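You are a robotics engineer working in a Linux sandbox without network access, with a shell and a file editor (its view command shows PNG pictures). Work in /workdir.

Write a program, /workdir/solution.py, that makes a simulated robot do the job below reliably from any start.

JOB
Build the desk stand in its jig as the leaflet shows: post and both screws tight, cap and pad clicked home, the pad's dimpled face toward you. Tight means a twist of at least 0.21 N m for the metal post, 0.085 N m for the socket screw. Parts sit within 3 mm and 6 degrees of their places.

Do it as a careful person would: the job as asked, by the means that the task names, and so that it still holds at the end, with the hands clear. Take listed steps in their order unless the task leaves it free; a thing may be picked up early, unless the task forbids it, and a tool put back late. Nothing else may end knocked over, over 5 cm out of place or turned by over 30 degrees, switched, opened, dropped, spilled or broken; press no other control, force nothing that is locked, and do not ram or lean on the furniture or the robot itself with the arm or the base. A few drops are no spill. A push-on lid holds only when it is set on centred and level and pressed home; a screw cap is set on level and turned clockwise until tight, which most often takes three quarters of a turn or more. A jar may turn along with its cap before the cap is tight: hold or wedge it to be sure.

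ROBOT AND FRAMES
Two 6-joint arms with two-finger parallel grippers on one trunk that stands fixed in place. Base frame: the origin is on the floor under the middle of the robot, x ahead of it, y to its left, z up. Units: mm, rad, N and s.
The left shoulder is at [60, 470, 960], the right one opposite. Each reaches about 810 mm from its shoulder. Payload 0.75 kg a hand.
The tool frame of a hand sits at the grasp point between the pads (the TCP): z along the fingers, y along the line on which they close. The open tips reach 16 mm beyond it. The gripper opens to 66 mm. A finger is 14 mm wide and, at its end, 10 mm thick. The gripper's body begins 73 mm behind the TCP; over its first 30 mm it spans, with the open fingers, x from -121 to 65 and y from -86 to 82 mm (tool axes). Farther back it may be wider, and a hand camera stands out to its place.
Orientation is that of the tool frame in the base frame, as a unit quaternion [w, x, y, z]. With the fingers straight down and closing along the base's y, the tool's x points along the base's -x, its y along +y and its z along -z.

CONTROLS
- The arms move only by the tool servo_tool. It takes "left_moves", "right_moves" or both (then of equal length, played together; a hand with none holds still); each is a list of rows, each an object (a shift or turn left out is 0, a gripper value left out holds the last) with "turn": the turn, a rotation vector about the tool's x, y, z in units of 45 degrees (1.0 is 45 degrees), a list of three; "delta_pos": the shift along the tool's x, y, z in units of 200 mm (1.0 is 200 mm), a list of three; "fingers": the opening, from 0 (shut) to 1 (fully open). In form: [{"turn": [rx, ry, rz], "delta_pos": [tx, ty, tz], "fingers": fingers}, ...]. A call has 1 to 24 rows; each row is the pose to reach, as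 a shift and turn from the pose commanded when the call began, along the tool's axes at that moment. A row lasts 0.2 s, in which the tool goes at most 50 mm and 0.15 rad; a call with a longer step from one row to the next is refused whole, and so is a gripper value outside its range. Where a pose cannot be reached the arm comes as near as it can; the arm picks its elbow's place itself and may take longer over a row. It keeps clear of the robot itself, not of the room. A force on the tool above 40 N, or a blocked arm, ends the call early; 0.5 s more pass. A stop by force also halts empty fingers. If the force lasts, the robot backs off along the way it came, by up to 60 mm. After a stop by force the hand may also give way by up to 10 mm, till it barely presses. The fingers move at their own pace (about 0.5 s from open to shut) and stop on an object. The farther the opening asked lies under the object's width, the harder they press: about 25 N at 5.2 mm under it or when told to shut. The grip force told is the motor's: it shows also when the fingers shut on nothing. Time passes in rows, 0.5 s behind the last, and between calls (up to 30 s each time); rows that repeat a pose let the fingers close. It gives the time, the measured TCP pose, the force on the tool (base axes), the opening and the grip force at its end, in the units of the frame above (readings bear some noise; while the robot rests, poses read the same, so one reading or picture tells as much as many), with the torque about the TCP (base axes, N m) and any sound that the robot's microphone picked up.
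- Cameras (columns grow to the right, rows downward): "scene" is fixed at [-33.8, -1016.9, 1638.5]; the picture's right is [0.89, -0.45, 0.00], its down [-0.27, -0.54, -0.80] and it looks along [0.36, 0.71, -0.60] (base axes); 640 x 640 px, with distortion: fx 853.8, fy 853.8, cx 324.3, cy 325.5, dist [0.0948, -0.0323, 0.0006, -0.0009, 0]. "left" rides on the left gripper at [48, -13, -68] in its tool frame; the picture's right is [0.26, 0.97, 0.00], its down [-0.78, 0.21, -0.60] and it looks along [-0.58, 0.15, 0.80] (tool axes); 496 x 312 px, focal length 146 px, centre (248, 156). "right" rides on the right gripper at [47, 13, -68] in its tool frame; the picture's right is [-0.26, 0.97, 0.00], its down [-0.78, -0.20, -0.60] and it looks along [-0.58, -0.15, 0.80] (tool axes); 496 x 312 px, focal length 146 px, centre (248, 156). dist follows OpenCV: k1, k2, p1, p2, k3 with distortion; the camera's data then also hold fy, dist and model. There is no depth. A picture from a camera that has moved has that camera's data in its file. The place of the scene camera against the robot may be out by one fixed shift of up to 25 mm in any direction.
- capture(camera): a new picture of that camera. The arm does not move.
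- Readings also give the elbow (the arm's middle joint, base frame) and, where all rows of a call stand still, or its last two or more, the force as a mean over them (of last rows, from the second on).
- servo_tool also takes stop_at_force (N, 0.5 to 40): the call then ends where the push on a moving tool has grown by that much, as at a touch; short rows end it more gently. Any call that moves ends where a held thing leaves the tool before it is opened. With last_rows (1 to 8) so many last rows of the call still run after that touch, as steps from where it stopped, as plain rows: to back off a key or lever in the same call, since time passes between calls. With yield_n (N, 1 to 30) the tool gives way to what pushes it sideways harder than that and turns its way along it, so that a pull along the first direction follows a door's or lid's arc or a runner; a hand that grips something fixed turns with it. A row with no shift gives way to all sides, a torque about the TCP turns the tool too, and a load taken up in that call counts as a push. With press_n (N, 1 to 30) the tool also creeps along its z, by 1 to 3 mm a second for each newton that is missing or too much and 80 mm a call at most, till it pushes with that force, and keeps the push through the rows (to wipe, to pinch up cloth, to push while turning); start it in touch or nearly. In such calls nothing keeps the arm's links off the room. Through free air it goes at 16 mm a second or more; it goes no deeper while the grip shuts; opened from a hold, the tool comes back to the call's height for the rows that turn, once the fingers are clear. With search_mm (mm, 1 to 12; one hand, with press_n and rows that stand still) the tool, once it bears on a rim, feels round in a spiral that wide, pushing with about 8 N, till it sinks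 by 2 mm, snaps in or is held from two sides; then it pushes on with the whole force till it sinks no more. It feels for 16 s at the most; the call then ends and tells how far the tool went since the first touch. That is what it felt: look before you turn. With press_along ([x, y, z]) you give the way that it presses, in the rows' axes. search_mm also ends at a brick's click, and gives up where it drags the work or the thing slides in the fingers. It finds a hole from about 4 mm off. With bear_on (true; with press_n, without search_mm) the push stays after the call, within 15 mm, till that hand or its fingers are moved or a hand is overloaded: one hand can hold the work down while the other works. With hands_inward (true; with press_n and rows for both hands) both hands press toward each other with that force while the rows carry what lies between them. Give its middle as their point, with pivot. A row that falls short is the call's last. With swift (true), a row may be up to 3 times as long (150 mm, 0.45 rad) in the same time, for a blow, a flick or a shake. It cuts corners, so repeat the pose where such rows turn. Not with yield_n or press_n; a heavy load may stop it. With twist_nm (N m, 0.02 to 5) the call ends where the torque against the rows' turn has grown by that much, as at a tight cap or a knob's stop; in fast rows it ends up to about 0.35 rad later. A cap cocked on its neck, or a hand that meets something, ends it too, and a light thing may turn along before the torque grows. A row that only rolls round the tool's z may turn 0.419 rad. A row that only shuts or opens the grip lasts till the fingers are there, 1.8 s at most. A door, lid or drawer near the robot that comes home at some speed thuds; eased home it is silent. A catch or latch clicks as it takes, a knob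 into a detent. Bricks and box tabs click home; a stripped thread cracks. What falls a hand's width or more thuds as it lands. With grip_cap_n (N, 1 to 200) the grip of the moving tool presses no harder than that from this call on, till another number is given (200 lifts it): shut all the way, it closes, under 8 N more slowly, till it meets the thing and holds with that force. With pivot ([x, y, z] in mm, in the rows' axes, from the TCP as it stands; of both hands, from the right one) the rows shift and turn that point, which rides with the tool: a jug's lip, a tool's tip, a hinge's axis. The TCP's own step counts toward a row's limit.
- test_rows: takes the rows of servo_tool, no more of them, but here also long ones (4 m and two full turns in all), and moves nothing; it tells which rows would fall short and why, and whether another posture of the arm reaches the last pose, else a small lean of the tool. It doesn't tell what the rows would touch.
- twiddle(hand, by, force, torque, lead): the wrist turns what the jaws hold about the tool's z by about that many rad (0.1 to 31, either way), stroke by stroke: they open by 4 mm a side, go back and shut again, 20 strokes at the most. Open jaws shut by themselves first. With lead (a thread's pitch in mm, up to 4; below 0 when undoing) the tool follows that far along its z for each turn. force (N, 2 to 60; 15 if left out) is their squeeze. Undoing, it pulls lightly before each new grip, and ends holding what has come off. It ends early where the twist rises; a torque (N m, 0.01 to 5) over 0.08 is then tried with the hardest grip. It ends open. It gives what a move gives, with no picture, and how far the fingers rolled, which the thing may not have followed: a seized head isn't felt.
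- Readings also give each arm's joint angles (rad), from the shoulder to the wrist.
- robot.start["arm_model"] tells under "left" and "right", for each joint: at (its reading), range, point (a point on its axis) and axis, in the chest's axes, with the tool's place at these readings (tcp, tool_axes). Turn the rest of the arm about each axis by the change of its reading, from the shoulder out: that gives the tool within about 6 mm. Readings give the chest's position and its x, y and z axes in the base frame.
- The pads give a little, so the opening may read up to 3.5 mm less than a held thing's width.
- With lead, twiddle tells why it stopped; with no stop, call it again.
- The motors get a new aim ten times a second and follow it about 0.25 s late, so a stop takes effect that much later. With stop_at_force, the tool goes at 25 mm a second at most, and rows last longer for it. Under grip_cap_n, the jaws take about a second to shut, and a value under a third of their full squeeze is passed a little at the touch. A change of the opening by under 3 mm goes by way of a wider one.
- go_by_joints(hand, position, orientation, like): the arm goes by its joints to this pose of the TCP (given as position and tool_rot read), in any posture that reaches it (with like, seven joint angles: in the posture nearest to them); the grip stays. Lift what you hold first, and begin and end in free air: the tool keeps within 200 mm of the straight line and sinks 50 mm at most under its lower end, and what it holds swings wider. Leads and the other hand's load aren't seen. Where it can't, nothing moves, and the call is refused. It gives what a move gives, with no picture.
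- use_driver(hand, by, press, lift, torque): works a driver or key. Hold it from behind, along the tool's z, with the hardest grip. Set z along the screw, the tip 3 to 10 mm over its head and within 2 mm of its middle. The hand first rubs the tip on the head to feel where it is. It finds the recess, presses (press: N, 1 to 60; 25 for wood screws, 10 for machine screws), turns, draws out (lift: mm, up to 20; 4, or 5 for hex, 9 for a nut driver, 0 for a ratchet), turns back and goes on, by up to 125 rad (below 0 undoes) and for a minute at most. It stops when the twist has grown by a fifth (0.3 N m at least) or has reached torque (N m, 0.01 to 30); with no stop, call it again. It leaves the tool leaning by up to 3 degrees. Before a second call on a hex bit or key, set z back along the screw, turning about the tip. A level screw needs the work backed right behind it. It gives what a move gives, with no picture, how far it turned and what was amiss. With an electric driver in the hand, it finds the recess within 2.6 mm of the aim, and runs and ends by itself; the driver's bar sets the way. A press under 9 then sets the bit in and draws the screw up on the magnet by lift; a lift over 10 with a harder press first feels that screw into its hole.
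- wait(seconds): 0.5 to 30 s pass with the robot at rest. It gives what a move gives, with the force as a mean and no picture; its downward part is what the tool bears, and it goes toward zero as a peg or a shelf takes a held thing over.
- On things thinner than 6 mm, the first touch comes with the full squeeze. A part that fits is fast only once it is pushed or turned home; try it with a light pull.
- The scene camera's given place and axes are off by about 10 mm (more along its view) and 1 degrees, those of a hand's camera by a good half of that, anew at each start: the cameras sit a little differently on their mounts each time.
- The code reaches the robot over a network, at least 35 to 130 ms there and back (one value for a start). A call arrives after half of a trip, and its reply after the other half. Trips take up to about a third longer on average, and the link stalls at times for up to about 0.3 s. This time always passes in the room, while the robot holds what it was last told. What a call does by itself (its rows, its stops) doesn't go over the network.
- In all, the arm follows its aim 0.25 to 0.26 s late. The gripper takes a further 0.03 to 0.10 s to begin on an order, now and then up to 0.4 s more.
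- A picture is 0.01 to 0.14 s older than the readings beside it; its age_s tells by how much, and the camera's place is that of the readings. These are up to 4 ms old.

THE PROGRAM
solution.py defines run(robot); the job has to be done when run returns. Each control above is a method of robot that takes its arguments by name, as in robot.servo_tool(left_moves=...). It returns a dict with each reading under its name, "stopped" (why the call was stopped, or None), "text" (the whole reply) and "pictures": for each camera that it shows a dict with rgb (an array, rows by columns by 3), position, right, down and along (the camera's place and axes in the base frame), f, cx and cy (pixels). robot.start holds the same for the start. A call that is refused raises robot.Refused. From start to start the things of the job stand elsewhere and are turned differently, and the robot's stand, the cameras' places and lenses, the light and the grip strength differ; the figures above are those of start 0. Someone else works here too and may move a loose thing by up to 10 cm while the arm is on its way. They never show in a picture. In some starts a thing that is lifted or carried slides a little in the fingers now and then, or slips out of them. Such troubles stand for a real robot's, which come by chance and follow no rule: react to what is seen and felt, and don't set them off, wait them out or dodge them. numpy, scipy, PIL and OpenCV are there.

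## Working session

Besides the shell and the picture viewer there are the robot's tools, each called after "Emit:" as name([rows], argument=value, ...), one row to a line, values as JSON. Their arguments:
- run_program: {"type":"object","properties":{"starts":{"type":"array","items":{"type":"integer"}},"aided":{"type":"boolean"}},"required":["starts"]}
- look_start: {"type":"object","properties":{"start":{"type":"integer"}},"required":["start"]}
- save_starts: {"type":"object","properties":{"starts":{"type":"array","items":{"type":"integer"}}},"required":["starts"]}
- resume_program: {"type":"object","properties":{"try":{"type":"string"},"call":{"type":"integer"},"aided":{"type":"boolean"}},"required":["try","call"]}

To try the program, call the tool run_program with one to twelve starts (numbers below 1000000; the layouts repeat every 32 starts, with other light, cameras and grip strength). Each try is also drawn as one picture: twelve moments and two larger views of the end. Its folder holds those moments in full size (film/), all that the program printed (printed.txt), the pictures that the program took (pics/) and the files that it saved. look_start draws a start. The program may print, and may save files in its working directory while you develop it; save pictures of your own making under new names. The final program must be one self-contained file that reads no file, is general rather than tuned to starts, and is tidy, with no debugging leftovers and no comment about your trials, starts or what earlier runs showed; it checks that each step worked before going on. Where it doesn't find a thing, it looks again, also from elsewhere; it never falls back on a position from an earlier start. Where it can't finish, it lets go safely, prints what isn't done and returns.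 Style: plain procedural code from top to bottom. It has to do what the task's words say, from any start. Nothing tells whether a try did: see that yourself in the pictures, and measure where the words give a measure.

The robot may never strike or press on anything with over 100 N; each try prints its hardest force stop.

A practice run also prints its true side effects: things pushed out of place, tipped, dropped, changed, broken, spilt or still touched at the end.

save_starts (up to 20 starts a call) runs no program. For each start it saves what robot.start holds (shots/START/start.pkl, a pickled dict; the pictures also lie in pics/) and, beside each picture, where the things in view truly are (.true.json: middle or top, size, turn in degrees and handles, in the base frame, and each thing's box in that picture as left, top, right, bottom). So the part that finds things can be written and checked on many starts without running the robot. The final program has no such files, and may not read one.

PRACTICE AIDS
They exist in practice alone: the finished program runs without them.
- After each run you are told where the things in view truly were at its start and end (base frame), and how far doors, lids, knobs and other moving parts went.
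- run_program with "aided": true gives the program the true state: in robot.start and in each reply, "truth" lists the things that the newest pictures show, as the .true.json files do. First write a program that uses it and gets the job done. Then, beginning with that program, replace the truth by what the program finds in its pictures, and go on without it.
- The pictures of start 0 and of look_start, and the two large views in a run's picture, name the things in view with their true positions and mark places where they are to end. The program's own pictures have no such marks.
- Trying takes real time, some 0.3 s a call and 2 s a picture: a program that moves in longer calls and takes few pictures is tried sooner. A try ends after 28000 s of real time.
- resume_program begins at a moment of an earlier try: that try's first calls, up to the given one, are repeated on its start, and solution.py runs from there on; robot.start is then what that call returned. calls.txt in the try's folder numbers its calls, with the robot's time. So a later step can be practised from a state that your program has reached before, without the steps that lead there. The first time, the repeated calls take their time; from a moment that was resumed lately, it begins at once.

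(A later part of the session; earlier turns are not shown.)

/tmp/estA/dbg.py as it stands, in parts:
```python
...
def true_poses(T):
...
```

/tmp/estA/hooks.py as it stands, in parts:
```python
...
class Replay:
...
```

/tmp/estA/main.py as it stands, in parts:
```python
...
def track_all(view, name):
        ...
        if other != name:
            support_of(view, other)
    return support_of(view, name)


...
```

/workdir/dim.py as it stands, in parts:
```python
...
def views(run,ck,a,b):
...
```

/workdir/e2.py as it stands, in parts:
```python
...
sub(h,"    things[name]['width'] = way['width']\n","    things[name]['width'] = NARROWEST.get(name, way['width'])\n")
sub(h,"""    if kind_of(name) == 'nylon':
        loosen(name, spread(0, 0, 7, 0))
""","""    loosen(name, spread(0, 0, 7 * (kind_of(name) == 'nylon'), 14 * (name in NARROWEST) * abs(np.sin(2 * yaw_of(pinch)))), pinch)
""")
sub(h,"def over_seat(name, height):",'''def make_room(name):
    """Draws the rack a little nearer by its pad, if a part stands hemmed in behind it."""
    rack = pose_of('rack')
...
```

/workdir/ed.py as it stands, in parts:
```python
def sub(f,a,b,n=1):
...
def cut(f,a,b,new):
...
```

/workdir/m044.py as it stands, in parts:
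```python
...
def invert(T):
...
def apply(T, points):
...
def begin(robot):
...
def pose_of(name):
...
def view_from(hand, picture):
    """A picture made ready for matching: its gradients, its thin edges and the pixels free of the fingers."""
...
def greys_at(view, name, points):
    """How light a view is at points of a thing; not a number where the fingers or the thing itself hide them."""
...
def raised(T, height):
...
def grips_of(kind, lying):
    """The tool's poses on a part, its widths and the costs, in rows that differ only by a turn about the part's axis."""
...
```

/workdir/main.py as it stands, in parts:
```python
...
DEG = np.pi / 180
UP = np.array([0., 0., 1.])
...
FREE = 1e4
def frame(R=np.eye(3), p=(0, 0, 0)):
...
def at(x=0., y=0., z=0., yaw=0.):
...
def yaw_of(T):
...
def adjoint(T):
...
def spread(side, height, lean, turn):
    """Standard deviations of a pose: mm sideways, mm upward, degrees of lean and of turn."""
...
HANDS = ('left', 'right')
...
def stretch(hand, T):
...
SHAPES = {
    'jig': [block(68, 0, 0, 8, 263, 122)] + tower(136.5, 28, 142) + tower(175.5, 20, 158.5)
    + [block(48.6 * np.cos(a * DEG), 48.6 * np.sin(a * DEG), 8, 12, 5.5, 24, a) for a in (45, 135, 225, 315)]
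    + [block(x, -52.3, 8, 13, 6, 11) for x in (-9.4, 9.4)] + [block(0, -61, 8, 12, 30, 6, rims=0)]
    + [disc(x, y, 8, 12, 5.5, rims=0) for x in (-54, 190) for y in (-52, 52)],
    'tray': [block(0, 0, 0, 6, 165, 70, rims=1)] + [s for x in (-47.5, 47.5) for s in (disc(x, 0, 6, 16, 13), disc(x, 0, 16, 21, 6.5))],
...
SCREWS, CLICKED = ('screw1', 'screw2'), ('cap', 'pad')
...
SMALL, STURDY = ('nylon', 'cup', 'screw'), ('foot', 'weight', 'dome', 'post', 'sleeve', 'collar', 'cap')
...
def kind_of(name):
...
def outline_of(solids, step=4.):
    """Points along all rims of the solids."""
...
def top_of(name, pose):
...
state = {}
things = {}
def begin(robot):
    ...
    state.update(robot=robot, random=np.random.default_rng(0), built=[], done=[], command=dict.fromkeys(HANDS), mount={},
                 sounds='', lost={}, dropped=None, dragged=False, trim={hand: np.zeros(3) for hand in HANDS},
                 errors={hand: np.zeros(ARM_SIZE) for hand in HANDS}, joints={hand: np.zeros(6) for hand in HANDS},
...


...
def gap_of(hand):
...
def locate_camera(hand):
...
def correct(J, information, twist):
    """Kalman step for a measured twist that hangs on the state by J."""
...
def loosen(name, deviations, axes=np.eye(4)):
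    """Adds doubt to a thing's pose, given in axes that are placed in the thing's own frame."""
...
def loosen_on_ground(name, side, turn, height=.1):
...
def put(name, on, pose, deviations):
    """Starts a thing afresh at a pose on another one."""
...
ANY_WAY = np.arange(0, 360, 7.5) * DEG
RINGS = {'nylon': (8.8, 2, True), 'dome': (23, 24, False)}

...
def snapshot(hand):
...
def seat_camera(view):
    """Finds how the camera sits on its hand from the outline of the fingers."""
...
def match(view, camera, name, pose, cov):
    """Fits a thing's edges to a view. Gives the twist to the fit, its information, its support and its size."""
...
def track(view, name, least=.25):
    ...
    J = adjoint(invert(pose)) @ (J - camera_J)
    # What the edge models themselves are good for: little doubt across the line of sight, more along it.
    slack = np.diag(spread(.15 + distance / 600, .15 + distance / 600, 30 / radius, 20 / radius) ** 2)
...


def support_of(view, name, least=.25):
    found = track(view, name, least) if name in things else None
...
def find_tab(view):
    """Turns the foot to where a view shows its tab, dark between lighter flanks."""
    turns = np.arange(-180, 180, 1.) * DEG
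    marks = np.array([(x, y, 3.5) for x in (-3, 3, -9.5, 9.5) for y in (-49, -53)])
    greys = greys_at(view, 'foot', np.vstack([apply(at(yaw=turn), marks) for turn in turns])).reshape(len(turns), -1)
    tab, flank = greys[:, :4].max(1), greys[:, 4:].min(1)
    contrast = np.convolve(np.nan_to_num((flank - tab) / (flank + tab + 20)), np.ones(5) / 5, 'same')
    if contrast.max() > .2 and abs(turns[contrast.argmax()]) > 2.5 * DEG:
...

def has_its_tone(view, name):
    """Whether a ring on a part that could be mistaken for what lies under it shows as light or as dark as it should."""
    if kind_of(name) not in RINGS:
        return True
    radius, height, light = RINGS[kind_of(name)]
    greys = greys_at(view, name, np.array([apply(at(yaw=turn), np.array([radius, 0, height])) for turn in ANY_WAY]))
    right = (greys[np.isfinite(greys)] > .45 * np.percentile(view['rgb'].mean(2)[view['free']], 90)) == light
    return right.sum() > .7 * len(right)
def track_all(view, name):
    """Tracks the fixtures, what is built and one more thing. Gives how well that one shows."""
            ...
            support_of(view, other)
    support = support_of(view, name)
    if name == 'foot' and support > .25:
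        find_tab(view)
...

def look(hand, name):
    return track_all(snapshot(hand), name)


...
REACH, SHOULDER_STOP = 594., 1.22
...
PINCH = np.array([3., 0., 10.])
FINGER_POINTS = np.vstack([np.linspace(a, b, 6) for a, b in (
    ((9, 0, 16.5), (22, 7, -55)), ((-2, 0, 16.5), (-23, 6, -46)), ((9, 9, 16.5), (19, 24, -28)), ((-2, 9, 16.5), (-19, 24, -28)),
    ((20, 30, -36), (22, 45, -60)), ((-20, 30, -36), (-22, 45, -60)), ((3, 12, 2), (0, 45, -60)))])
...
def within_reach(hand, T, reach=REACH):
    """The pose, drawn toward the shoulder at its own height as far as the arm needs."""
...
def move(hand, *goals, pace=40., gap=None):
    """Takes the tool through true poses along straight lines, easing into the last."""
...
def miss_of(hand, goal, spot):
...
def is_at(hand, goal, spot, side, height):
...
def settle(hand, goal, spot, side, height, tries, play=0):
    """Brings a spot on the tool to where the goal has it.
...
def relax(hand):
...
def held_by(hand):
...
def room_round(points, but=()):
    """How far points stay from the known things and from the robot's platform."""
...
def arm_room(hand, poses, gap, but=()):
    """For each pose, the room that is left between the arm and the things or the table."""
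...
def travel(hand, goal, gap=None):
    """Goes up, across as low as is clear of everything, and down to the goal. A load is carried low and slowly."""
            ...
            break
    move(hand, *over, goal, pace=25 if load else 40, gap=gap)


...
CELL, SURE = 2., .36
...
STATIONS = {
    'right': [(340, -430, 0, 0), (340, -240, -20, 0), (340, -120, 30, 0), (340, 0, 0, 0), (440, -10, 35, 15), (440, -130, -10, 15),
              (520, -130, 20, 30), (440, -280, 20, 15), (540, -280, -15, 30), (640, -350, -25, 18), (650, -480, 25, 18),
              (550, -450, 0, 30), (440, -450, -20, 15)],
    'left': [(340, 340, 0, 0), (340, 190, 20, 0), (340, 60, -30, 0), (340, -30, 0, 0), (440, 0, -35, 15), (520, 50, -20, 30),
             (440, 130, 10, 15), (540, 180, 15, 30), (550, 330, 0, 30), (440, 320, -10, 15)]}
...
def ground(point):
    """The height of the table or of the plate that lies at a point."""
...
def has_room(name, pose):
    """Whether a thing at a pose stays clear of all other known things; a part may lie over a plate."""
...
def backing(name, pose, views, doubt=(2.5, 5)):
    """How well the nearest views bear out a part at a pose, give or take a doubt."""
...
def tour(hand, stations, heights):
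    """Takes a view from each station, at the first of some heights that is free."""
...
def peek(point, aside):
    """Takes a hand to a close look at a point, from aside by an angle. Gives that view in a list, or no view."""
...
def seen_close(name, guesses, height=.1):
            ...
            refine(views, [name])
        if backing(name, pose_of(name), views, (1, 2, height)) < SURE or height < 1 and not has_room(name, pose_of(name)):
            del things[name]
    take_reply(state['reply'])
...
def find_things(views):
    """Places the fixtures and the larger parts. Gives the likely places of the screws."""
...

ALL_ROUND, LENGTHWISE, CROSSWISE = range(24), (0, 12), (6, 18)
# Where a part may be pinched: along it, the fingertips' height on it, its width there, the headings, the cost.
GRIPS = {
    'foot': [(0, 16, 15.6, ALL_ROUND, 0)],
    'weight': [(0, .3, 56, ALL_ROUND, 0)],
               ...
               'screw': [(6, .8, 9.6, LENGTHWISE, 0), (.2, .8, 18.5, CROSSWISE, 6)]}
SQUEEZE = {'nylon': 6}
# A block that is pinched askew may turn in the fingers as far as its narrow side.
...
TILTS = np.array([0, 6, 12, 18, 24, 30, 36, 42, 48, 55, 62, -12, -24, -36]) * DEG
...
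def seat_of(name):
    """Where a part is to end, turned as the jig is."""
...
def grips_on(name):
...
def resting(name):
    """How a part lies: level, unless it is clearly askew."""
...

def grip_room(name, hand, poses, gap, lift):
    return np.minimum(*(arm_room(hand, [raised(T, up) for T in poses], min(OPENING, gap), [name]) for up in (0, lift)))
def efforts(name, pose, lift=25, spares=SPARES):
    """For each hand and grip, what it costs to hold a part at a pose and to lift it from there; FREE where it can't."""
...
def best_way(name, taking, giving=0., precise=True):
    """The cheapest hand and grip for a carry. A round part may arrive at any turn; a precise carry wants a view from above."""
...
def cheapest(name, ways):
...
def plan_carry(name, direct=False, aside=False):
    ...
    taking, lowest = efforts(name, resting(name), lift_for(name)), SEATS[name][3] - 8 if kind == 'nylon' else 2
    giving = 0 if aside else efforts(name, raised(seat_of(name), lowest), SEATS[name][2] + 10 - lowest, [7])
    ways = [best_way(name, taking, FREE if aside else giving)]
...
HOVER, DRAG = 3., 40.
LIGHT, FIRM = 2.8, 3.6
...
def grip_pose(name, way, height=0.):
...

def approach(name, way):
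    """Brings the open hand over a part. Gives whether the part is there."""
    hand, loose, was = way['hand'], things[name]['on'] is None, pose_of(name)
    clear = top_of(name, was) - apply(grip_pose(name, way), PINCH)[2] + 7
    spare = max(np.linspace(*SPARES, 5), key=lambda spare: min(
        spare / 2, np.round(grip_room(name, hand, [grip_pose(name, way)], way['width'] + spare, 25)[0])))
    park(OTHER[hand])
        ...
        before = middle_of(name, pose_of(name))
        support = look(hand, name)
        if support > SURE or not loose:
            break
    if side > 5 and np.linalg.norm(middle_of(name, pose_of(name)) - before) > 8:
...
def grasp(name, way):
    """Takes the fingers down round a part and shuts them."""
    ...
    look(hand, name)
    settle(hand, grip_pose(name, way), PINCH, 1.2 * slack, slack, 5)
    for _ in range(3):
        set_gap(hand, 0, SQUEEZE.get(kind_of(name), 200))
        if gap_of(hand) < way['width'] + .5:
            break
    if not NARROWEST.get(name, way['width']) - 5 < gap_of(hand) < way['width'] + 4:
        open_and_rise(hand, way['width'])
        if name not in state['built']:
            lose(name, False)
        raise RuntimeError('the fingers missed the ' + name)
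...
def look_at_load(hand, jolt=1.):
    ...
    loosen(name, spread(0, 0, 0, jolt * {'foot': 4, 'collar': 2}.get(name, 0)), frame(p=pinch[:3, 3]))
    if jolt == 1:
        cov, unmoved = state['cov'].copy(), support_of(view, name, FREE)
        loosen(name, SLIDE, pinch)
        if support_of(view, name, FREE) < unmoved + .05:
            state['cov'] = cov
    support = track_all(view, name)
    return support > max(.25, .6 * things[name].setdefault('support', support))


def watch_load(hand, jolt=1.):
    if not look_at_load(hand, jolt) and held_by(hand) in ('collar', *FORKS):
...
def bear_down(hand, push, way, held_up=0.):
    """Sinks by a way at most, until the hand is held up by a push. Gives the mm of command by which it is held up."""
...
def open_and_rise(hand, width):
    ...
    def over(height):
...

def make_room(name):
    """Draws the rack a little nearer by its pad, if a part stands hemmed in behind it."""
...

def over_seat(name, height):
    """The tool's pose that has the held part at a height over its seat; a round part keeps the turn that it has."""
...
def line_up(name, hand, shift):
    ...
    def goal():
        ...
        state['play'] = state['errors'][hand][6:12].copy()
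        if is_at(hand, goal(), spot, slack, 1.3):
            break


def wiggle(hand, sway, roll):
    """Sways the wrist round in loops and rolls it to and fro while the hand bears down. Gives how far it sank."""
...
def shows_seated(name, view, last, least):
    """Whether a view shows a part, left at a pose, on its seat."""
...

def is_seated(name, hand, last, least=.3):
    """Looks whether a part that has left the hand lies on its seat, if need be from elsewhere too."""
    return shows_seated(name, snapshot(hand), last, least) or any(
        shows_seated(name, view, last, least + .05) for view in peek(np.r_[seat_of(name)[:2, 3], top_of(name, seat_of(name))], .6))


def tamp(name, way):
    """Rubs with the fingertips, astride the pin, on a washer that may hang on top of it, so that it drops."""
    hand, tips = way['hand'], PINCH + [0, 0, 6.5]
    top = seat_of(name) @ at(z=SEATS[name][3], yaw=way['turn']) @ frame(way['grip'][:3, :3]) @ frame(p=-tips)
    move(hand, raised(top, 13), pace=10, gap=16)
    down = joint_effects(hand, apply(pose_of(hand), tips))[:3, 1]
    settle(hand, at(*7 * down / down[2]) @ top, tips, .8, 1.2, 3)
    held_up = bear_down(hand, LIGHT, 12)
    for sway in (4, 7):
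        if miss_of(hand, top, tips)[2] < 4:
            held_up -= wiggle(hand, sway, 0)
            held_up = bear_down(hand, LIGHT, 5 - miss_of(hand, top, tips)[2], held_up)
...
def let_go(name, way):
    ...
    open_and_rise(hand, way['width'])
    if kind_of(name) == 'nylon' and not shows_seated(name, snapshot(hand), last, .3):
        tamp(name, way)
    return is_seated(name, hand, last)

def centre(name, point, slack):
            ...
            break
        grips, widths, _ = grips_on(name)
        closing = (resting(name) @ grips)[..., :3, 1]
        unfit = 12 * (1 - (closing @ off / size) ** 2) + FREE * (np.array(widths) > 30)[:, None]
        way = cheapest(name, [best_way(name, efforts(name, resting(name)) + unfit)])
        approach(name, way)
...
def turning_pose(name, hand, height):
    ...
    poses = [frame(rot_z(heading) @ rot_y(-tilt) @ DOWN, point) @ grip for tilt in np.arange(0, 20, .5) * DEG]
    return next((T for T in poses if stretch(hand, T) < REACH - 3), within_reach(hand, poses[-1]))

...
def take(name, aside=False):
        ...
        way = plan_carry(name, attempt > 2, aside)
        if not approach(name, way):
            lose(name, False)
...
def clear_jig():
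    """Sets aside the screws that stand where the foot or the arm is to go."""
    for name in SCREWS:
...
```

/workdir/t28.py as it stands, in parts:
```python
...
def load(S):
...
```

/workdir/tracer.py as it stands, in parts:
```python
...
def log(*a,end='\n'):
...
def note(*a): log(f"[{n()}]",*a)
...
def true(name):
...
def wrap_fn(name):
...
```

```bash
cd /workdir && cat tracer.py | head -220; cat rep.py; cat sol_full.py; cat t27.py; cat t40.py
```

```text
"""dev only: tracing and checkpoints"""
import os,pickle,cv2,numpy as np,main as M,hooks,dbg,sys,time
from main import *
np.set_printoptions(suppress=True,precision=2,linewidth=220)
VERB={'out':False}
LOG={}
CAP={'end':1e9,'all':2900,'part':520,'troubles':8}
class Enough(BaseException): pass
def n(): return state['robot'].n
def log(*a,end='\n'):
    if 'f' not in LOG: LOG['f']=open('trace.txt','w')
    print(*a,end=end,file=LOG['f'],flush=True)
    if VERB['out']: print(*a,end=end)
def note(*a): log(f"[{n()}]",*a)
def say(*a): print(f"[{n()}]",*a,flush=True); note('##',*a) if not VERB['out'] else None
def f1(v): return '('+' '.join('%.1f'%x for x in v)+')'
last={}
T0=time.time()
def where(hand):
    x=held_by(hand)
    return f1(above_seat(x)) if x in SEATS and SEATS[x][0] in state['built']+['jig'] and np.linalg.norm(above_seat(x)[:2])<20 else ''
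def true(name):
    c=[(P,t) for k,P,t in dbg.true_poses(state['robot'].truth or []) if k==kind_of(name)]
    if not c or name not in things: return ''
    E=pose_of(name); P,t=min(c,key=lambda c:np.linalg.norm(c[0][:3,3]-E[:3,3]))
    return 'est%s err%s tilt %d%s'%(E[:3,3].round().astype(int),f1(E[:3,3]-P[:3,3]),t,'' if kind_of(name) in ROUND else ' yaw %.0f/%.0f'%(yaw_of(E)/DEG,yaw_of(P)/DEG))
def wrap_fn(name):
    def deco(f):
        g=getattr(M,name); setattr(M,name,lambda *a,**k: f(g,*a,**k))
    return deco
@wrap_fn('snapshot')
def _(g,hand):
    last['view']=g(hand); return last['view']
@wrap_fn('track')
def _(g,view,name,least=.25):
    r=g(view,name,least)
    if r and least<1: last.setdefault('sup',{})[name]=r['support']
    if r and least>1: last.setdefault('try',[]).append(r['support'])
    return r
@wrap_fn('track_all')
def _(g,view,name):
    last['sup']={}; s=g(view,name); hand=view['hand']
    t=' '.join(f"{a}:{b:.2f}" for a,b in last['sup'].items() if a==name or b<.25); last['s']=s
    x=held_by(hand)
    if x: T=things[x]['pose']; t+=f" in{f1(T[:3,3])} lean{f1(pose_of(x)[:2,2]/DEG)} {where(hand)}"
    tr=last.pop('try',[])
    if len(tr)==2 and tr[1]>=tr[0]+.05: note('SLID %.2f>%.2f'%tuple(tr),t,true(name))
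    else: note('  look',hand[0],t)
    return s
@wrap_fn('order')
def _(g,control,**k):
    if state['reply']['time']>CAP['end']: raise Enough('time')
    try: r=g(control,**k)
    except BaseException as e:
        note('order',control,repr(e)[:150],state['reply'].get('heard')); raise
    if r['stopped'] or r.get('heard'):
        h=k.get('hand') or ('left' if 'left_moves' in k else 'right')
        note(control,(r['stopped'] or '')[:70],r.get('heard') or '','F',r[h+'_force'],'gap',r[h+'_finger_gap'],where(h))
    return r
@wrap_fn('settle')
def _(g,hand,goal,spot,*a,**k):
    n0=n(); r=g(hand,goal,spot,*a,**k)
    if not VERB['out']: note('  settle',(n()-n0)//3,f1(-miss_of(hand,goal,spot)),'trim',f1(state['trim'][hand]),'stretch %.0f'%stretch(hand,goal))
    return r
@wrap_fn('sink')
def _(g,hand,d):
    r=g(hand,d); log('s%.0f:%.1f'%(d,r),end=' '); return r
@wrap_fn('wiggle')
def _(g,hand,a,b):
    w=where(hand); r=g(hand,a,b); note(w,'wiggle %.1f: %.1f'%(a,r),where(hand)); return r
@wrap_fn('line_up')
def _(g,name,hand,shift):
    w=where(hand); g(name,hand,shift); note(w,'lined',where(hand),'play',f1(state['play']/DEG*10))
@wrap_fn('glide')
def _(g,hand,*a):
    g(hand,*a); note('glide',where(hand))
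@wrap_fn('wind_up')
def _(g,hand,torque,*a):
    last['tw']=[]; z=pose_of(hand)[:3,3]; r=g(hand,torque,*a); note('wind_up %.3f'%torque,r,' '.join('%.0f'%(100*x) for x in last.pop('tw')),'d'+f1(pose_of(hand)[:3,3]-z),'gap',gap_of(hand),tru('socke','arm c')); return r
@wrap_fn('stroke')
def _(g,name,hand):
    p=things[name]; log('ahead %.1f lat %.1f turned %.1f'%(p['ahead'],apply(invert(pose_of('jig')),pose_of(name)[:3,3])[1],p['turned']),end=' '); return g(name,hand)
@wrap_fn('twist_on')
def _(g,*a):
    r=g(*a); last.get('tw',[]).append(r); return r
def tru(*keys): return [(t['name'][:3],[int(c) for c in t['centre']],t['tilt'],int(t['yaw'])) for t in state['robot'].truth or [] if t['name'][:5] in keys and t['centre'][2]>800]
@wrap_fn('roll_to')
def _(g,hand,aim,roll,pace):
    q=roll_of(hand); z=pose_of(hand)[:3,3]; F=state['reply'][hand+'_gripper_force']; r=g(hand,aim,roll,pace)
    if roll>q: note('stroke %.2f gap %.1f F %.0f d%s z %.1f M %.2f'%(roll_of(hand)-q,gap_of(hand),F,f1(pose_of(hand)[:3,3]-z),z[2]-16.5,twist_on(hand)),tru('socke','arm c') or tru('metal'))
    return r
@wrap_fn('plan_carry')
def _(g,name,*a):
    way=g(name,*a); state['width']=way['width']; spot=way['spot']
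    note('PLAN',name,way['hand'],'cost %.1f'%way['cost'],'tilt',round(np.arccos(-way['grip'][2,2])/DEG),'w',way['width'],'LYING'*is_lying(pose_of(name)),'' if spot is None else 'relay %s%s'%(spot[:2,3].round(),' lying'*is_lying(spot))); return way
@wrap_fn('backing')
def _(g,name,pose,views,*a):
    r=g(name,pose,views,*a)
    if 'bk' in last: last['bk'].append(r)
    return r
@wrap_fn('seen_close')
def _(g,name,guesses,*a):
    last['bk']=[]; r=g(name,guesses,*a); note('seen_close',name,r,guesses[0][:3,3].round(),' '.join('%.0f'%(100*x) for x in last.pop('bk')),'LYING'*(r and is_lying(pose_of(name))),true(name)); shot('close_'+name); return r
@wrap_fn('shows_seated')
def _(g,name,*a):
    r=g(name,*a); note('shows_seated',name,r,'%.2f lie%s'%(last['s'],f1(to_twist(invert(seat_of(name))@pose_of(name))/[1,1,1,DEG,DEG,DEG])),true(name)); shot('seated_'+name); return r
@wrap_fn('pin')
def _(g,name,spot,base,*a):
    w=where(things[name]['on']) if things[name]['on'] in HANDS else ''
    g(name,spot,base,*a)
    if base[:3]=='cup' and w: note('touch',w,where(things[name]['on']))
@wrap_fn('feed')
def _(g,hand):
    g(hand); note('feed',where(hand))
@wrap_fn('grasp')
def _(g,name,way):
    state['width']=way['width']; g(name,way); note('grasp',name,way['hand'],'gap',gap_of(way['hand']),'F',state['reply'][way['hand']+'_gripper_force'])
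@wrap_fn('approach')
def _(g,name,way):
    r=g(name,way); note('approach',name,r,'%.2f'%last['s'],true(name)); return r
for fn in ('pick','bring','set_down','let_go','tighten','enter','lower','press_home','find_again','centre','tamp','insert'):
    def f(g,name,*a,fn=fn):
        r=g(name,*a); h=[x for x in HANDS if held_by(x)]
        note(fn,name,'' if r is None else r,(where(h[0])+' gap %.1f'%gap_of(h[0])) if h else '',true(name))
        if fn in('bring','set_down','pick'): shot(fn+'_'+name)
        if fn=='bring': state['way']=a[0]; save(name+'_hover')
        return r
    wrap_fn(fn)(f)
@wrap_fn('make_room')
def _(g,name):
    was=state['dragged']; g(name)
    if state['dragged']!=was: say('DRAGGED for',name,true('pad'),true('rack')); shot('drag')
@wrap_fn('persist')
def _(g,step,*a):
    CAP['end']=min(CAP['all'],state['reply']['time']+CAP['part']*(1.5 if a and a[0] in THREADS else 1))
    if step is M.secure and M.clicks_due()<=0: return
    r=g(step,*a); save(a[0] if a else step.__name__+(state['built'][-1] if step is M.secure else '')); return r
def save(tag):
    pickle.dump(({k:v for k,v in state.items() if k!='robot'},dict(things),n()),open(f'ck_{tag}.pkl','wb')); note('CK',tag,'%.0f %.0f'%(state['reply']['time'],time.time()-T0))
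def restore(robot,path):
    s,t,k=pickle.load(open(path,'rb')); state.clear(); state.update(lost={},done=[],dropped=None,dragged=False); state.update(s); things.clear(); things.update(t)
    state['robot']=hooks.Recorder(robot,k) if not isinstance(robot,hooks.Replay) else robot
def shot(tag,crop=(130,0,370,190)):
    if 'view' in last and not os.environ.get('NOSHOT'): cv2.imwrite(f'o_{n():04d}_{tag}.jpg',dbg.overlay(last['view'],crop=crop,S=3)[...,::-1])
_print=print
def _p(*a,**k):
    note('!!',*a); _print(f'[{n()}]',*a,**k); CAP['troubles']-=1
    if CAP['troubles']<=0: raise Enough('troubles')
def guard(f,*a):
    try: f(*a)
    except Enough as e: note('!! ENOUGH',e); _print('enough',e,n(),len(state['done']))
M.print=_p
"""dev: from rep import *; R=start(RUN,ck) ; replay helpers"""
import sys,os; os.environ['OPENBLAS_NUM_THREADS']='1'; os.environ['NOSHOT']='1'; sys.path.insert(0,'/workdir')
import importlib
if os.environ.get('CODE'): sys.modules['main']=importlib.import_module(os.environ['CODE'])
import main as M, hooks, pickle, numpy as np
from main import *
os.makedirs('/tmp/w',exist_ok=True); os.chdir('/tmp/w')
import tracer as tr, dbg
class Halt(BaseException): pass
def begin_at(RUN,ck):
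    path=f'/workdir/runs/{RUN}/ck_{ck}.pkl'
    R=hooks.Replay('/workdir/runs/'+RUN,pickle.load(open(path,'rb'))[2]); tr.restore(R,path); tr.CAP['troubles']=99; return R
def until(RUN,ck,n):
    R=begin_at(RUN,ck); R.log=[l for l in R.log if l[0]<=n]
    try: M.build([x for x in SEATS if x not in state['built']])
    except hooks.Diverged as e: print('stopped at',R.n)
    return R
def rooms(hand,T,gap,but):
    pts=arm_points(hand,T,gap); out=[]
    for name in list(things):
        if name not in but:
            r=room_round(pts,[x for x in things if x!=name])-ARM_MARGINS; i=r.argmin()
            if r[i]<10: out.append((name,round(float(r[i]),1),apply(invert(T),pts[i]).round().astype(int).tolist()))
    return out
import sys,os; os.environ['OPENBLAS_NUM_THREADS']='1'; sys.path.insert(0,'/workdir')
import main as M, hooks
import tracer as tr
def run(robot):
    tr.guard(M.run,hooks.Recorder(robot))
from t28 import *
def fixmat():
    for name in NAMES[len(FIXTURES):]:
        if name in things and things[name]['on'] is None:
            cells = (apply(pose_of(name), OUTLINE[kind_of(name)])[:, :2] - BENCH[::2]) / CELL
            cv2.fillConvexPoly(state['mat'], cv2.convexHull(cells[:, ::-1].round().astype(np.int32)), 1)
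def carry(name,aside=False):
    s=''; w={'cost':0}
    rack = pose_of('rack'); x, y, _ = apply(invert(rack), pose_of(name)[:3, 3])
    plate = apply(rack @ at(y=-DRAG), outline_of(SHAPES['rack'][:1]))
    if not state['dragged'] and abs(x)<150 and y>25:
        e=efforts(name, resting(name)).min(); r=room_round(plate, ['rack', 'pad']).min(); s+='(%.0f,%.0f)'%(e,r)
        if e>7 and r>2: things['rack']['pose']=rack@at(y=-DRAG); state['dragged']=True; s+='DRAG'
    try:
        for attempt in range(4):
            w=plan_carry(name,attempt>2,aside); T=grip_pose(name,w)
            s+='%s%.0f/%.0f'%(w['hand'][0],w['cost'],np.arccos(-T[2,2])/DEG)
            r=grip_room(name,w['hand'],[T],w['width']+8,25)[0]
            if r<3: s+='[%.0f]'%r
            if w['spot'] is None: break
            s+='>'; put_loose(name,w['spot']@at(yaw=w['turn']))
            if aside: break
    except RuntimeError as e: s+='FAIL'
    return [name+':'+s] if '>' in s or 'FAIL' in s or '(' in s or '[' in s or w['cost']>9 else []
for S in map(int,sys.argv[1:]):
    load(S); state['dragged']=False; fixmat(); out=[]; t=time.time()
    for name in SCREWS:
        if name in things:
            x, y, _ = apply(invert(pose_of('jig')), pose_of(name)[:3, 3])
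            if np.hypot(x, y) < 68 or (0 < x < 125 and abs(y) < 45): out+=['aside']+carry(name,True)
    for name in SEATS:
        if name not in things: out.append(name+':?')
        else: out+=carry(name)
        put(name,SEATS[name][0],invert(pose_of(SEATS[name][0]))@seat_of(name),spread(.1,.1,.1,.1)); state['built'].append(name)
    print(S,' '.join(out),'%.0fs'%(time.time()-t),flush=True)
from t28 import *
for S in map(int,sys.argv[1:]):
    if not load(S): print(S,'none'); continue
    rack=pose_of('rack')
    for name in SEATS:
        if name in things and name!='pad':
            x,y,_=apply(invert(rack),pose_of(name)[:3,3])
            if abs(x)<150 and y>25:
                o=[]
                for d in (0,35,45,60,80):
                    things['rack']['pose']=rack@at(y=-d)
                    plate = apply(rack @ at(y=-d), outline_of(SHAPES['rack'][:1]))
                    e=efforts(name,resting(name)); w=best_way(name,e,0,False)
                    o.append('%d:%.0f/%.0f t%d r%.0f'%(d,min(e.min(),99),min(w['cost'],99),np.arccos(-w['grip'][2,2])/DEG,min(99,room_round(plate,['rack','pad']).min())))
                    if e.min()<7 and d==0: break
                things['rack']['pose']=rack
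                print(S,name,pose_of(name)[:2,3].round(),'rel',round(x),round(y),' | '.join(o),flush=True)
        if name in things: put(name,SEATS[name][0],invert(pose_of(SEATS[name][0]))@seat_of(name),spread(.1,.1,.1,.1)); state['built'].append(name)
```

```bash
cd /workdir && cp -r src src_044 && cat t28.py | head -40; cat hooks.py | head -80; ls runs | tail -30
```

```text
from hv import *
import time,sys
def load(S):
    state.clear(); things.clear()
    for p in [f'runs/042_start{S}/ck_survey.pkl',f'runs/040_start{S}/ck_survey.pkl',f'/tmp/sv_039_start{S}.pkl']:
        if os.path.exists(p):
            d=pickle.load(open(p,'rb')); state.update(d[0]); things.update(d[1]); return True
def upto(S,part):
    load(S)
    for name in SEATS:
        if name==part: return
        put(name,SEATS[name][0],invert(pose_of(SEATS[name][0]))@seat_of(name),spread(.1,.1,.1,.1)); state['built'].append(name)
if __name__=='__main__':
  for a in sys.argv[1:]:
    S,name=a.split(':'); upto(int(S),name); kind=kind_of(name)
    lowest=SEATS[name][3] - 8 if kind == 'nylon' else 2
    tk=efforts(name,resting(name),lift_for(name)); gv=efforts(name, raised(seat_of(name), lowest), SEATS[name][2] + 10 - lowest, [7])
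    print(a,pose_of(name)[:3,3].round(),'jigframe',apply(invert(pose_of('jig')),pose_of(name)[:3,3]).round(),'jig',pose_of('jig')[:2,3].round(),'lying'*is_lying(pose_of(name)),'take',(tk<FREE).sum((1,2)),tk.min((1,2)).round(),'give',(gv<FREE).sum((1,2)),gv.min((1,2)).round(),'spots',len(free_spots(name)))
"""dev only: records calls, replays them offline"""
import pickle, os, json, cv2, numpy as np
from PIL import Image
class Refused(Exception): pass
class Recorder:
    def __init__(s,robot,first=0):
        s.robot=robot; s.start=robot.start; s.Refused=robot.Refused; s.n=first; s.file=open('log.pkl','wb'); s.truth=robot.start.get('truth')
        s.dump('start',{},robot.start)
    def dump(s,name,k,r):
        if r is not None:
            r=dict(r)
            if r.get('pictures') and name!='start': r['pictures']={c:dict(p,rgb=None,png=cv2.imencode('.png',p['rgb'],[cv2.IMWRITE_PNG_COMPRESSION,1])[1]) for c,p in r['pictures'].items()}
        pickle.dump((s.n,name,k,r),s.file); s.file.flush()
    def __getattr__(s,name):
        def call(**k):
            s.n+=1
            try: r=getattr(s.robot,name)(**k)
            except s.Refused as e:
                s.dump(name,k,{'refused':str(e)}); raise
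            if r.get('truth'): s.truth=r['truth']
            s.dump(name,k,r); return r
        return call
def read_log(folder):
    out=[]
    with open(folder+'/log.pkl','rb') as f:
        while True:
            try: out.append(pickle.load(f))
            except EOFError: return out
def with_rgb(folder,n,r):
    r=dict(r)
    if r.get('pictures'):
        r['pictures']={c:(p if p['rgb'] is not None else dict(p,rgb=cv2.imdecode(p['png'],1))) for c,p in r['pictures'].items()}
    return r
class Diverged(BaseException): pass
class Replay:
    Refused=Refused
    def __init__(s,folder,after=None):
        s.folder=folder; s.log=read_log(folder); s.start=s.log[0][3]; s.i=0; s.n=s.log[0][0]; s.truth=s.start.get('truth')
        if after is not None: s.i=[l[0] for l in s.log].index(after); s.n=after
    def __getattr__(s,name):
        def call(**k):
            s.i+=1
            if s.i>=len(s.log) or s.log[s.i][1]!=name: raise Diverged(s.n)
            s.n,_,_,r=s.log[s.i]
            if 'refused' in r: raise Refused(r['refused'])
            if r.get('truth'): s.truth=r['truth']
            return with_rgb(s.folder,s.n,r)
        return call
042_start22
042_start23
042_start24
042_start25
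042_start26
042_start27
042_start28
042_start29
042_start30
042_start31
043_start12
043_start13
043_start15
043_start18
043_start33
043_start42
043_start54
043_start60
043_start62
043_start63
044_start15
044_start2
044_start21
044_start25
044_start29
044_start42
044_start5
044_start62
044_start63
044_start8
```

```bash
cd /workdir && cat > t41.py <<'EOF'
from t28 import *
# screws relative to jig; foot tab visibility by heading
for S in range(32):
    if not load(S): print(S,'none'); continue
    o=[]
    for name in SCREWS:
        if name in things:
            x,y,_=apply(invert(pose_of('jig')),pose_of(name)[:3,3])
            if -100<x<240 and abs(y)<100: o.append((round(x),round(y)))
    if o: print(S,o,end=' | ')
print()
EOF
python t41.py
cat > t42.py <<'EOF'
from rep import *
R=hooks.Replay('/workdir/runs/044_start29'); begin(R)
marks=np.array([(x, y, 3.5) for x in (-3, 3, -9.5, 9.5) for y in (-49, -53)])
for hand in HANDS:
  for gap,up in ((15.6,0),(33.6,49)):
    state['reply'][hand+'_finger_gap']=gap
    view=view_from(hand,R.start['pictures'][hand])
    grips,_,_=grips_of('foot',False)
    for row in (0,2,4,11,12):
        s=''
        for k in range(24):
            put('foot',hand,invert(raised(grips[row,k],up)),np.zeros(6))
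            g=np.isfinite(greys_at(view,'foot',marks))
            s+='#' if g.all() else '+' if g[:4].all() and g[4:].any() else '.'
        print(hand,gap,'tilt %3.0f'%(TILTS[row]/DEG),s)
EOF
python t42.py
```

```text
0 [(-72, 82)] | 1 [(-34, -99)] | 2 [(167, 83), (33, -17)] | 3 [(-40, 93)] | 4 [(-38, -15)] | 6 [(29, 6)] | 7 [(-61, -59)] | 8 [(65, 87), (10, -36)] | 10 [(-74, -95), (145, 30)] | 11 [(158, -79)] | 12 [(64, 40)] | 13 [(15, 30)] | 14 [(56, 9)] | 17 [(165, -62)] | 18 [(74, -18)] | 19 [(-9, -33)] | 21 [(-96, -28), (-8, -3)] | 22 [(112, 99), (66, 84)] | 23 [(233, -57)] | 24 [(118, -94), (-12, 93)] | 25 [(108, 24)] | 26 [(57, -33)] | 27 [(237, 46)] | 28 [(-36, -25)] | 30 [(-68, 67)] | 31 [(66, 17)] | 
left 15.6 tilt   0 #############.....+....+
left 15.6 tilt  12 #############..........#
left 15.6 tilt  24 #############+........+#
left 15.6 tilt -12 ############+....++.....
left 15.6 tilt -24 ############.....#+.....
left 33.6 tilt   0 #############+..###+...#
left 33.6 tilt  12 ###################+.+##
left 33.6 tilt  24 ###.....#########..#####
left 33.6 tilt -12 ############+...###+....
left 33.6 tilt -24 .##########+...+###+....
right 15.6 tilt   0 #############+....+.....
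right 15.6 tilt  12 ##############..........
right 15.6 tilt  24 ##############+........+
right 15.6 tilt -12 +############.....++....
right 15.6 tilt -24 .############.....+#....
right 33.6 tilt   0 ##############...+###..+
right 33.6 tilt  12 ###############+.+######
right 33.6 tilt  24 #####.....########..####
right 33.6 tilt -12 +############....+###...
right 33.6 tilt -24 .+##########.....+###+..
```

```bash
cd /workdir && cat > e45.py <<'EOF'
from ed import *
# A
sub(v,"RINGS = {'nylon': (8.8, 2, True), 'dome': (23, 24, False)}",
"""RING = np.c_[np.cos(ANY_WAY), np.sin(ANY_WAY), 0 * ANY_WAY]
TAB, FLANKS = (np.array([(x, y, 3.5) for x in (-aside, aside) for y in (-49, -53)]) for aside in (3, 9.5))
# Points on the parts that could be mistaken for what lies under them, and whether these are light.
MARKS = {'nylon': (8.8 * RING + 2 * UP, True), 'dome': (23 * RING + 24 * UP, False), 'foot': (TAB, False)}""")
cut(v,"    # What the edge models themselves","def support_of",'''
    def slack(depth):
        """What the edge models themselves are good for: little doubt across the line of sight, more along it."""
        cov = np.diag(spread(.15 + distance / 600, .15 + distance / 600, 30 / radius, 20 / radius) ** 2)
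        cov[:3, :3] += np.outer(way, way) * (depth * (.006 + .3 / (radius + 8))) ** 2
        return adjoint(frame(p=middle)) @ cov @ adjoint(frame(p=middle)).T

    depth = 3 if things[name]['on'] in HANDS else 1
    found = match(view, camera, name, pose, J @ state['cov'] @ J.T + slack(depth))
    if found and found['support'] > least:
        # A held part always shows from the same side, so more views tell nothing new about its distance.
        doubt = slack(15 if things[name].get('gauged') else depth)
        correct(J, np.linalg.solve(np.eye(6) + found['information'] @ doubt, found['information']), found['twist'])
        if name == 'foot' and name not in state['built'] and distance < 330:
            find_tab(view)
    return found


''')
cut(v,"    marks = np.array([(x, y, 3.5)","    contrast = np.convolve",'''    marks = np.vstack([apply(at(yaw=turn), np.vstack([TAB, FLANKS])) for turn in turns])
    greys = greys_at(view, 'foot', marks).reshape(len(turns), -1)
    tab, flank = greys[:, :len(TAB)].max(1), np.fmin.reduce(greys[:, len(TAB):], 1)
''')
cut(v,"def has_its_tone","    right = (greys",'''def has_its_tone(view, name):
    """Whether the marks of a part show as light or as dark as they should."""
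    if kind_of(name) not in MARKS:
        return True
    marks, light = MARKS[kind_of(name)]
    greys = greys_at(view, name, marks)
''')
cut(v,"    support = support_of(view, name)\n    if name == 'foot'","\n\ndef look","    return support_of(view, name)\n")
sub(h,"    'foot': [(0, 16, 15.6, ALL_ROUND, 0)],","    'foot': [(0, 16, 15.6, TAB_IN_VIEW, 0), (0, 16, 15.6, ALL_ROUND, 4)],")
sub(h,"ALL_ROUND, LENGTHWISE, CROSSWISE = range(24), (0, 12), (6, 18)","ALL_ROUND, TAB_IN_VIEW, LENGTHWISE, CROSSWISE = range(24), range(1, 12), (0, 12), (6, 18)")
cut(h,"def is_seated","def tamp",'''def is_seated(name, hand, last, least=.3):
    """Looks whether a part that has left the hand lies on its seat, if need be from elsewhere too."""
    seat = seat_of(name)
    point = np.r_[apply(seat, TAB.mean(0) * (name == 'foot'))[:2], top_of(name, seat)]
    return shows_seated(name, snapshot(hand), last, least) or any(shows_seated(name, view, last, least + .05) for view in peek(point, .6))


def step_back(name, hand):
    """Draws the hand back until its camera sees a seat from aside: from above, a washer that hangs on its pin looks seated."""
    T = pose_of(hand)
    back = T[:3, 0] * [1, 1, 0] / np.hypot(*T[:2, 0])
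    short = 55 - (locate_camera(hand)[0] - seat_of(name))[:3, 3] @ back
    if short > 12:
        travel(hand, within_reach(hand, at(*short * back) @ T))


''')
# E
sub(h,"""    if kind_of(name) == 'nylon' and not shows_seated(name, snapshot(hand), last, .3):
        tamp(name, way)
""","""    if kind_of(name) == 'nylon':
        step_back(name, hand)
        if not shows_seated(name, snapshot(hand), last, .3):
            tamp(name, way)
            step_back(name, hand)
""")
# B, D
sub(h,"    if jolt == 1:\n        cov,","    if jolt == 1 and name not in SCREWS:\n        cov,")
sub(h,"""            state['cov'] = cov
    support = track_all(view, name)
""","""            state['cov'] = cov
        else:
            things[name]['gauged'] = False
    support = track_all(view, name)
    things[name]['gauged'] = True
""")
# C
sub(h,"""        if is_at(hand, goal(), spot, slack, 1.3):
            break
""","""        if is_at(hand, goal(), spot, slack, 1.3):
            break
    if np.hypot(*miss_of(hand, goal(), spot)[:2]) > 3:
        raise RuntimeError('the ' + name + ' cannot be brought over its seat')
""")
sub(j,"""    for hand in HANDS:
        if held_by(hand):
            set_down""","""    for hand in HANDS:
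        state['trim'][hand] = np.zeros(3)
        if held_by(hand):
            set_down""")
# F
sub(m,"((9, 0, 16.5), (22, 7, -55)), ((-2, 0, 16.5), (-23, 6, -46)), ((9, 9, 16.5), (19, 24, -28)), ((-2, 9, 16.5), (-19, 24, -28)),",
      "((9.5, 0, 16.5), (22, 7, -55)), ((-5, 0, 16.5), (-23, 6, -46)), ((9.5, 10, 16.5), (19, 24, -28)), ((-5, 10, 16.5), (-19, 24, -28)),")
sub(h,"grip_room(name, hand, [grip_pose(name, way)], way['width'] + spare, 25)","grip_room(name, hand, [grip_pose(name, way, 6)], way['width'] + spare, 19)")
sub(k,"sounds='', lost={}, dropped=None, dragged=False,","sounds='', lost={}, dropped=None, missed=[], drags=0,")
sub(h,"""def grip_room(""",'''def closing_lines(name):
    return (resting(name) @ grips_on(name)[0])[..., :3, 1]


def grip_room(''')
sub(h,"""        grips, widths, _ = grips_on(name)
        closing = (resting(name) @ grips)[..., :3, 1]
        unfit = 12 * (1 - (closing @ off / size) ** 2) + FREE * (np.array(widths) > 30)[:, None]
""","""        unfit = 12 * (1 - (closing_lines(name) @ off / size) ** 2) + FREE * (np.array(grips_on(name)[1]) > 30)[:, None]
""")
sub(h,"""    giving = 0 if aside else""","""    taking += 8 * sum(abs(closing_lines(name) @ line) > .9 for missed, line in state['missed'] if missed == name)
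    giving = 0 if aside else""")
sub(h,"""    settle(hand, grip_pose(name, way), PINCH, 1.2 * slack, slack, 5)
""","""    settle(hand, grip_pose(name, way), PINCH, 1.2 * slack, slack, 5)
    if kind_of(name) == 'nylon' and pose_of(name)[2, 3] < ground(pose_of(name)[:3, 3]) + 2:
        bear_down(hand, LIGHT, 2)
        relax(hand)
""")
sub(h,"""        open_and_rise(hand, way['width'])
        if name not in state['built']:
""","""        state['missed'].append((name, pose_of(hand)[:3, 1]))
        open_and_rise(hand, way['width'])
        if name not in state['built']:
""")
sub(f,"""        if backing(name, pose_of(name), views, (1, 2, height)) < SURE or height < 1 and not has_room(name, pose_of(name)):
""","""        toned = kind_of(name) != 'nylon' or has_its_tone(views[-1], name)
        if not toned or backing(name, pose_of(name), views, (1, 2, height)) < SURE or height < 1 and not has_room(name, pose_of(name)):
""")
# G
sub(h,"SQUEEZE = {'nylon': 6}","SQUEEZE = {'nylon': 7.8}")
# H
sub(j,'''"""Sets aside the screws that stand where the foot or the arm is to go."""''','''"""Sets aside the screws that stand on the jig."""''')
sub(j,"        if np.hypot(x, y) < 68 or (0 < x < 125 and abs(y) < 45):","        if np.hypot(x, y) < 68 or (0 < x < 200 and abs(y) < 50):")
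sub(m,"""    move(hand, *over, goal, pace=25 if load else 40, gap=gap)
""","""    if gap and gap > gap_of(hand) + 3 and arm_room(hand, [start], gap)[0] < 5:
        move(hand, over[0])
    move(hand, over[0], *over, over[1], goal, pace=25 if load else 40, gap=gap)
""")
# I
sub(h,'''def approach(name, way):
    """Brings the open hand over a part. Gives whether the part is there."""''','''def approach(name, way, lenience=0.):
    """Brings the open hand over a part. Gives whether the part is there."""''')
sub(h,"""    clear = top_of(name, was)""","""    least = (.25 if not loose else SURE if kind_of(name) in SMALL else .3) - lenience
    clear = top_of(name, was)""")
sub(h,"        if support > SURE or not loose:\n","        if support > least or not loose:\n")
sub(h,"""        support = look(hand, name)
    return support > (SURE if loose else .25)
""","""        closer = look(hand, name)
        support = np.clip(support, closer, closer + .1)
    return support > least
""")
sub(j,"if not approach(name, way):","if not approach(name, way, .03 * attempt):")
# J
sub(h,"if stretch(hand, T) < REACH - 3),","if stretch(hand, T) < REACH - (14 if name in SCREWS else 3)),")
# K
cut(h,"def make_room","def over_seat",'''def drag_rack(steps):
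    """Draws the rack a step nearer by its pad, or pushes it a step back."""
    way = cheapest('pad', [best_way('pad', efforts('pad', resting('pad')))])
    hand = way['hand']
    approach('pad', way)
    grasp('pad', way)
    state['drags'] += steps
    start, pull = pose_of(hand), at(*-steps * DRAG * pose_of('rack')[:3, 1])
    move(hand, raised(start, 4), raised(pull @ start, 4), raised(pull @ start, 1), pace=5)
    things['rack']['pose'] = at(*(pose_of(hand) - start)[:2, 3]) @ things['rack']['pose']
    loosen_on_ground('rack', 3, 3)
    loosen('pad', spread(1.5, .3, 1, 1))
    open_and_rise(hand, way['width'])
    look(hand, 'pad')


def is_hemmed_in(name):
    """Whether a part is hard to get at behind the rack, and the rack has room to give way."""
    x, y, _ = apply(invert(pose_of('rack')), pose_of(name)[:3, 3])
    plate = apply(pose_of('rack') @ at(y=-DRAG), outline_of(SHAPES['rack'][:1]))
    return abs(x) < 150 and y > 25 and room_round(plate, ['rack', 'pad']).min() > 2 and efforts(name, resting(name)).min() > 7


def make_room(name):
    """Draws the rack away from a part behind it. Before the pad leaves it, the rack goes back to within a step of its place."""
    while state['drags'] < 2 and is_hemmed_in(name):
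        drag_rack(1)
    if name == 'pad' and state['drags'] > 1:
        drag_rack(-1)


''')
sub('tracer.py',"""@wrap_fn('make_room')
def _(g,name):
    was=state['dragged']; g(name)
    if state['dragged']!=was: say('DRAGGED for',name,true('pad'),true('rack')); shot('drag')""","""@wrap_fn('drag_rack')
def _(g,k):
    g(k); say('DRAGGED',k,true('pad'),true('rack')); shot('drag')""")
sub('tracer.py',"""def _(g,name,way):
    r=g(name,way); note('approach'""","""def _(g,name,way,*a):
    r=g(name,way,*a); note('approach'""")
sub('tracer.py',"dropped=None,dragged=False)","dropped=None,drags=0,missed=[])")
sub('t28.py',"state.update(d[0]); things.update(d[1]); return True","state.update(d[0]); state.update(drags=0,missed=[]); things.update(d[1]); return True")
cut('t27.py',"    rack = pose_of('rack'); x, y","    try:","""    while state['drags']<2 and is_hemmed_in(name): things['rack']['pose']=pose_of('rack')@at(y=-DRAG); state['drags']+=1; s+='(DRAG)'
    if name=='pad' and state['drags']>1: things['rack']['pose']=pose_of('rack')@at(y=DRAG); s+='(BACK)'
""")
sub('t27.py',"(0 < x < 125 and abs(y) < 45)","(0 < x < 200 and abs(y) < 50)")
EOF
python e45.py && python build.py && sed -n '/^def track(/,/^def support_of/p' main.py && (python t27.py $(seq 0 2 31) > /tmp/a.txt 2>&1 & python t27.py $(seq 1 2 31) > /tmp/b.txt 2>&1; wait) ; sort -n /tmp/a.txt /tmp/b.txt
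```

```text
def track(view, name, least=.25):
    """Refines a thing's pose, and the arm's errors, by a view. Gives the match, None where it isn't in view."""
    (camera, camera_J), (pose, J) = locate_camera(view['hand']), locate(name)
    middle, radius = BALL[kind_of(name)]
    way = apply(invert(pose), camera[:3, 3]) - middle
    distance = np.linalg.norm(way)
    if distance > 25 * radius or distance > 450 + radius or apply(invert(camera) @ pose, middle)[2] < -radius:
        return None
    J = adjoint(invert(pose)) @ (J - camera_J)

    def slack(depth):
        """What the edge models themselves are good for: little doubt across the line of sight, more along it."""
        cov = np.diag(spread(.15 + distance / 600, .15 + distance / 600, 30 / radius, 20 / radius) ** 2)
        cov[:3, :3] += np.outer(way, way) * (depth * (.006 + .3 / (radius + 8))) ** 2
        return adjoint(frame(p=middle)) @ cov @ adjoint(frame(p=middle)).T

    depth = 3 if things[name]['on'] in HANDS else 1
    found = match(view, camera, name, pose, J @ state['cov'] @ J.T + slack(depth))
    if found and found['support'] > least:
        # A held part always shows from the same side, so more views tell nothing new about its distance.
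        doubt = slack(15 if things[name].get('gauged') else depth)
        correct(J, np.linalg.solve(np.eye(6) + found['information'] @ doubt, found['information']), found['twist'])
        if name == 'foot' and name not in state['built'] and distance < 330:
            find_tab(view)
    return found


def support_of(view, name, least=.25):
Still running in the background as job /tmp/bash_jobs.1000/a650082ddd3c (pid 10695).
```

```bash
cd /workdir && sort -n /tmp/a.txt /tmp/b.txt; ps aux | grep t27 | head -3
```

```text
0 nylon2:r9/30 screw2:l8/24>r2/0 28s
1 collar:r13/36[3]>l3/6 57s
2 aside screw2:r6/6> 30s
3 arm:r11/0>r2/0 screw2:l7/18>r2/0 58s
4 aside screw1:r6/0> screw2:l8/12>r2/0 35s
5 arm:r11/0>r2/0 screw2:l9/24>r2/6 59s
6 aside screw1:r7/18> nylon2:r12/36[2] 24s
7  23s
8 aside screw2:r6/0> arm:r9/12[1] 29s
9 arm:r12/36>r2/12 52s
10 aside screw2:r13/55[1]> nylon2:l14/36>r6/12[1] 40s
11  22s
12 aside screw1:r7/0> holder:(DRAG)r6/24 33s
13 aside screw1:r6/0> holder:(DRAG)r4/24 26s
14 aside screw1:r6/0> screw2:l10/36>r2/0 30s
15 nylon2:l10/42 holder:r11/36>r2/12 screw2:l10/48 57s
16  28s
17  22s
18 aside screw1:r7/12> holder:(DRAG)r4/24 screw2:r9/42 29s
19 aside screw1:r7/0> foot:l11/24>l4/36 52s
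20  24s
21 aside screw2:l6/0> collar:l12/18[3]>l2/0 58s
22 nylon2:l14/42>r6/12[1] 36s
23  21s
24 collar:r11/36[1]>r3/12 nylon2:r8/36[3] 61s
25 aside screw2:r8/36> screw2:r3/6[2] 27s
26 aside screw1:r6/0> sleeve:l10/55>r2/12 nylon2:r10/36 27s
27 screw2:l7/12>r2/0 26s
28 aside screw2:r6/0> 27s
29  23s
30 nylon2:l14/42>r6/12[1] holder:(DRAG)(DRAG)r14/55>r2/12 screw2:l9/18>r2/0 pad:(BACK)r1/0 69s
agent    10829  0.0  0.0   4320  2676 ?        S    03:23   0:00 grep t27
```

```bash
cd /workdir && cat > t43.py <<'EOF'
from rep import *
import time
for S in sys.argv[1:]:
    R=hooks.Replay('/workdir/runs/044_start'+S); begin(R)
    for hand in HANDS: seat_camera(view_from(hand,R.start['pictures'][hand]))
    views=[v for hand in HANDS for v in M.tour(hand,STATIONS[hand],[975])]
    g=M.find_tab
    def ft(view):
        a=yaw_of(pose_of('foot'))/DEG; g(view); print('%.0f>%.0f'%(a,yaw_of(pose_of('foot'))/DEG),end=' ')
    M.find_tab=ft
    M.find_things(views); M.find_tab=g
    tru=[P for l in R.log[:R.i] if l[3].get('truth') for k,P,t in dbg.true_poses(l[3]['truth']) if k=='foot']
    print('|',S,'%.0f'%(yaw_of(pose_of('foot'))/DEG),'true %.0f'%(yaw_of(tru[-1])/DEG),flush=True)
EOF
(timeout 170 python t43.py 29 5 2 > /tmp/a.txt 2>&1 &) ; cp sol_smoke.py solution.py; ST=12 timeout 175 python smoke.py 5000 1500 2>&1 | tail -5; cp sol_full.py solution.py; cp main.py m045.py; cat /tmp/a.txt; tail -1 /tmp/b.txt
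```

```text
  File "/workdir/main.py", line 1765, in make_room
    while state['drags'] < 2 and is_hemmed_in(name):
          ~~~~~^^^^^^^^^
KeyError: 'drags'
 1 s
29  23s
```

```bash
cd /workdir && cat sol_smoke.py; sed -i "s/dragged=False/drags=0,missed=[]/" sol_smoke.py; cp sol_smoke.py solution.py; ST=12 timeout 175 python smoke.py 5000 1500 2>&1 | tail -5; cp sol_full.py solution.py; cp main.py m045.py; cat /tmp/a.txt; tail -1 /tmp/b.txt
```

```text
import sys,os,pickle; os.environ['OPENBLAS_NUM_THREADS']='1'; sys.path.insert(0,'/workdir')
import main as M, hooks
import tracer as tr
def run(robot):
    s,t=pickle.load(open(__import__('glob').glob('/tmp/sv_0*_start%s.pkl'%os.environ.get('ST','0'))[0],'rb')); M.state.update(dragged=False,dropped=None,lost={},done=[]); M.state.update(s); M.things.update(t); M.state['robot']=hooks.Recorder(robot,0)
    tr.CAP['troubles']=40
    M.state['reply']['time']=0
    if os.environ.get('LIE'):
        for n in ('post','sleeve','screw1','screw2'):
            P=M.pose_of(n); M.put_loose(n,M.at(*P[:3,3],float(os.environ['LIE']))@M.LYING[M.kind_of(n)])
    def f():
        M.persist(M.clear_jig)
        M.build(M.SEATS)
        M.persist(M.withdraw)
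    tr.guard(f)
[712] DRAGGED 1  
 38 s
89>102 102>102 102>102 102>102 | 29 102 true 102
31 aside screw2:r7/12> screw1:(DRAG)r2/12 26s
```

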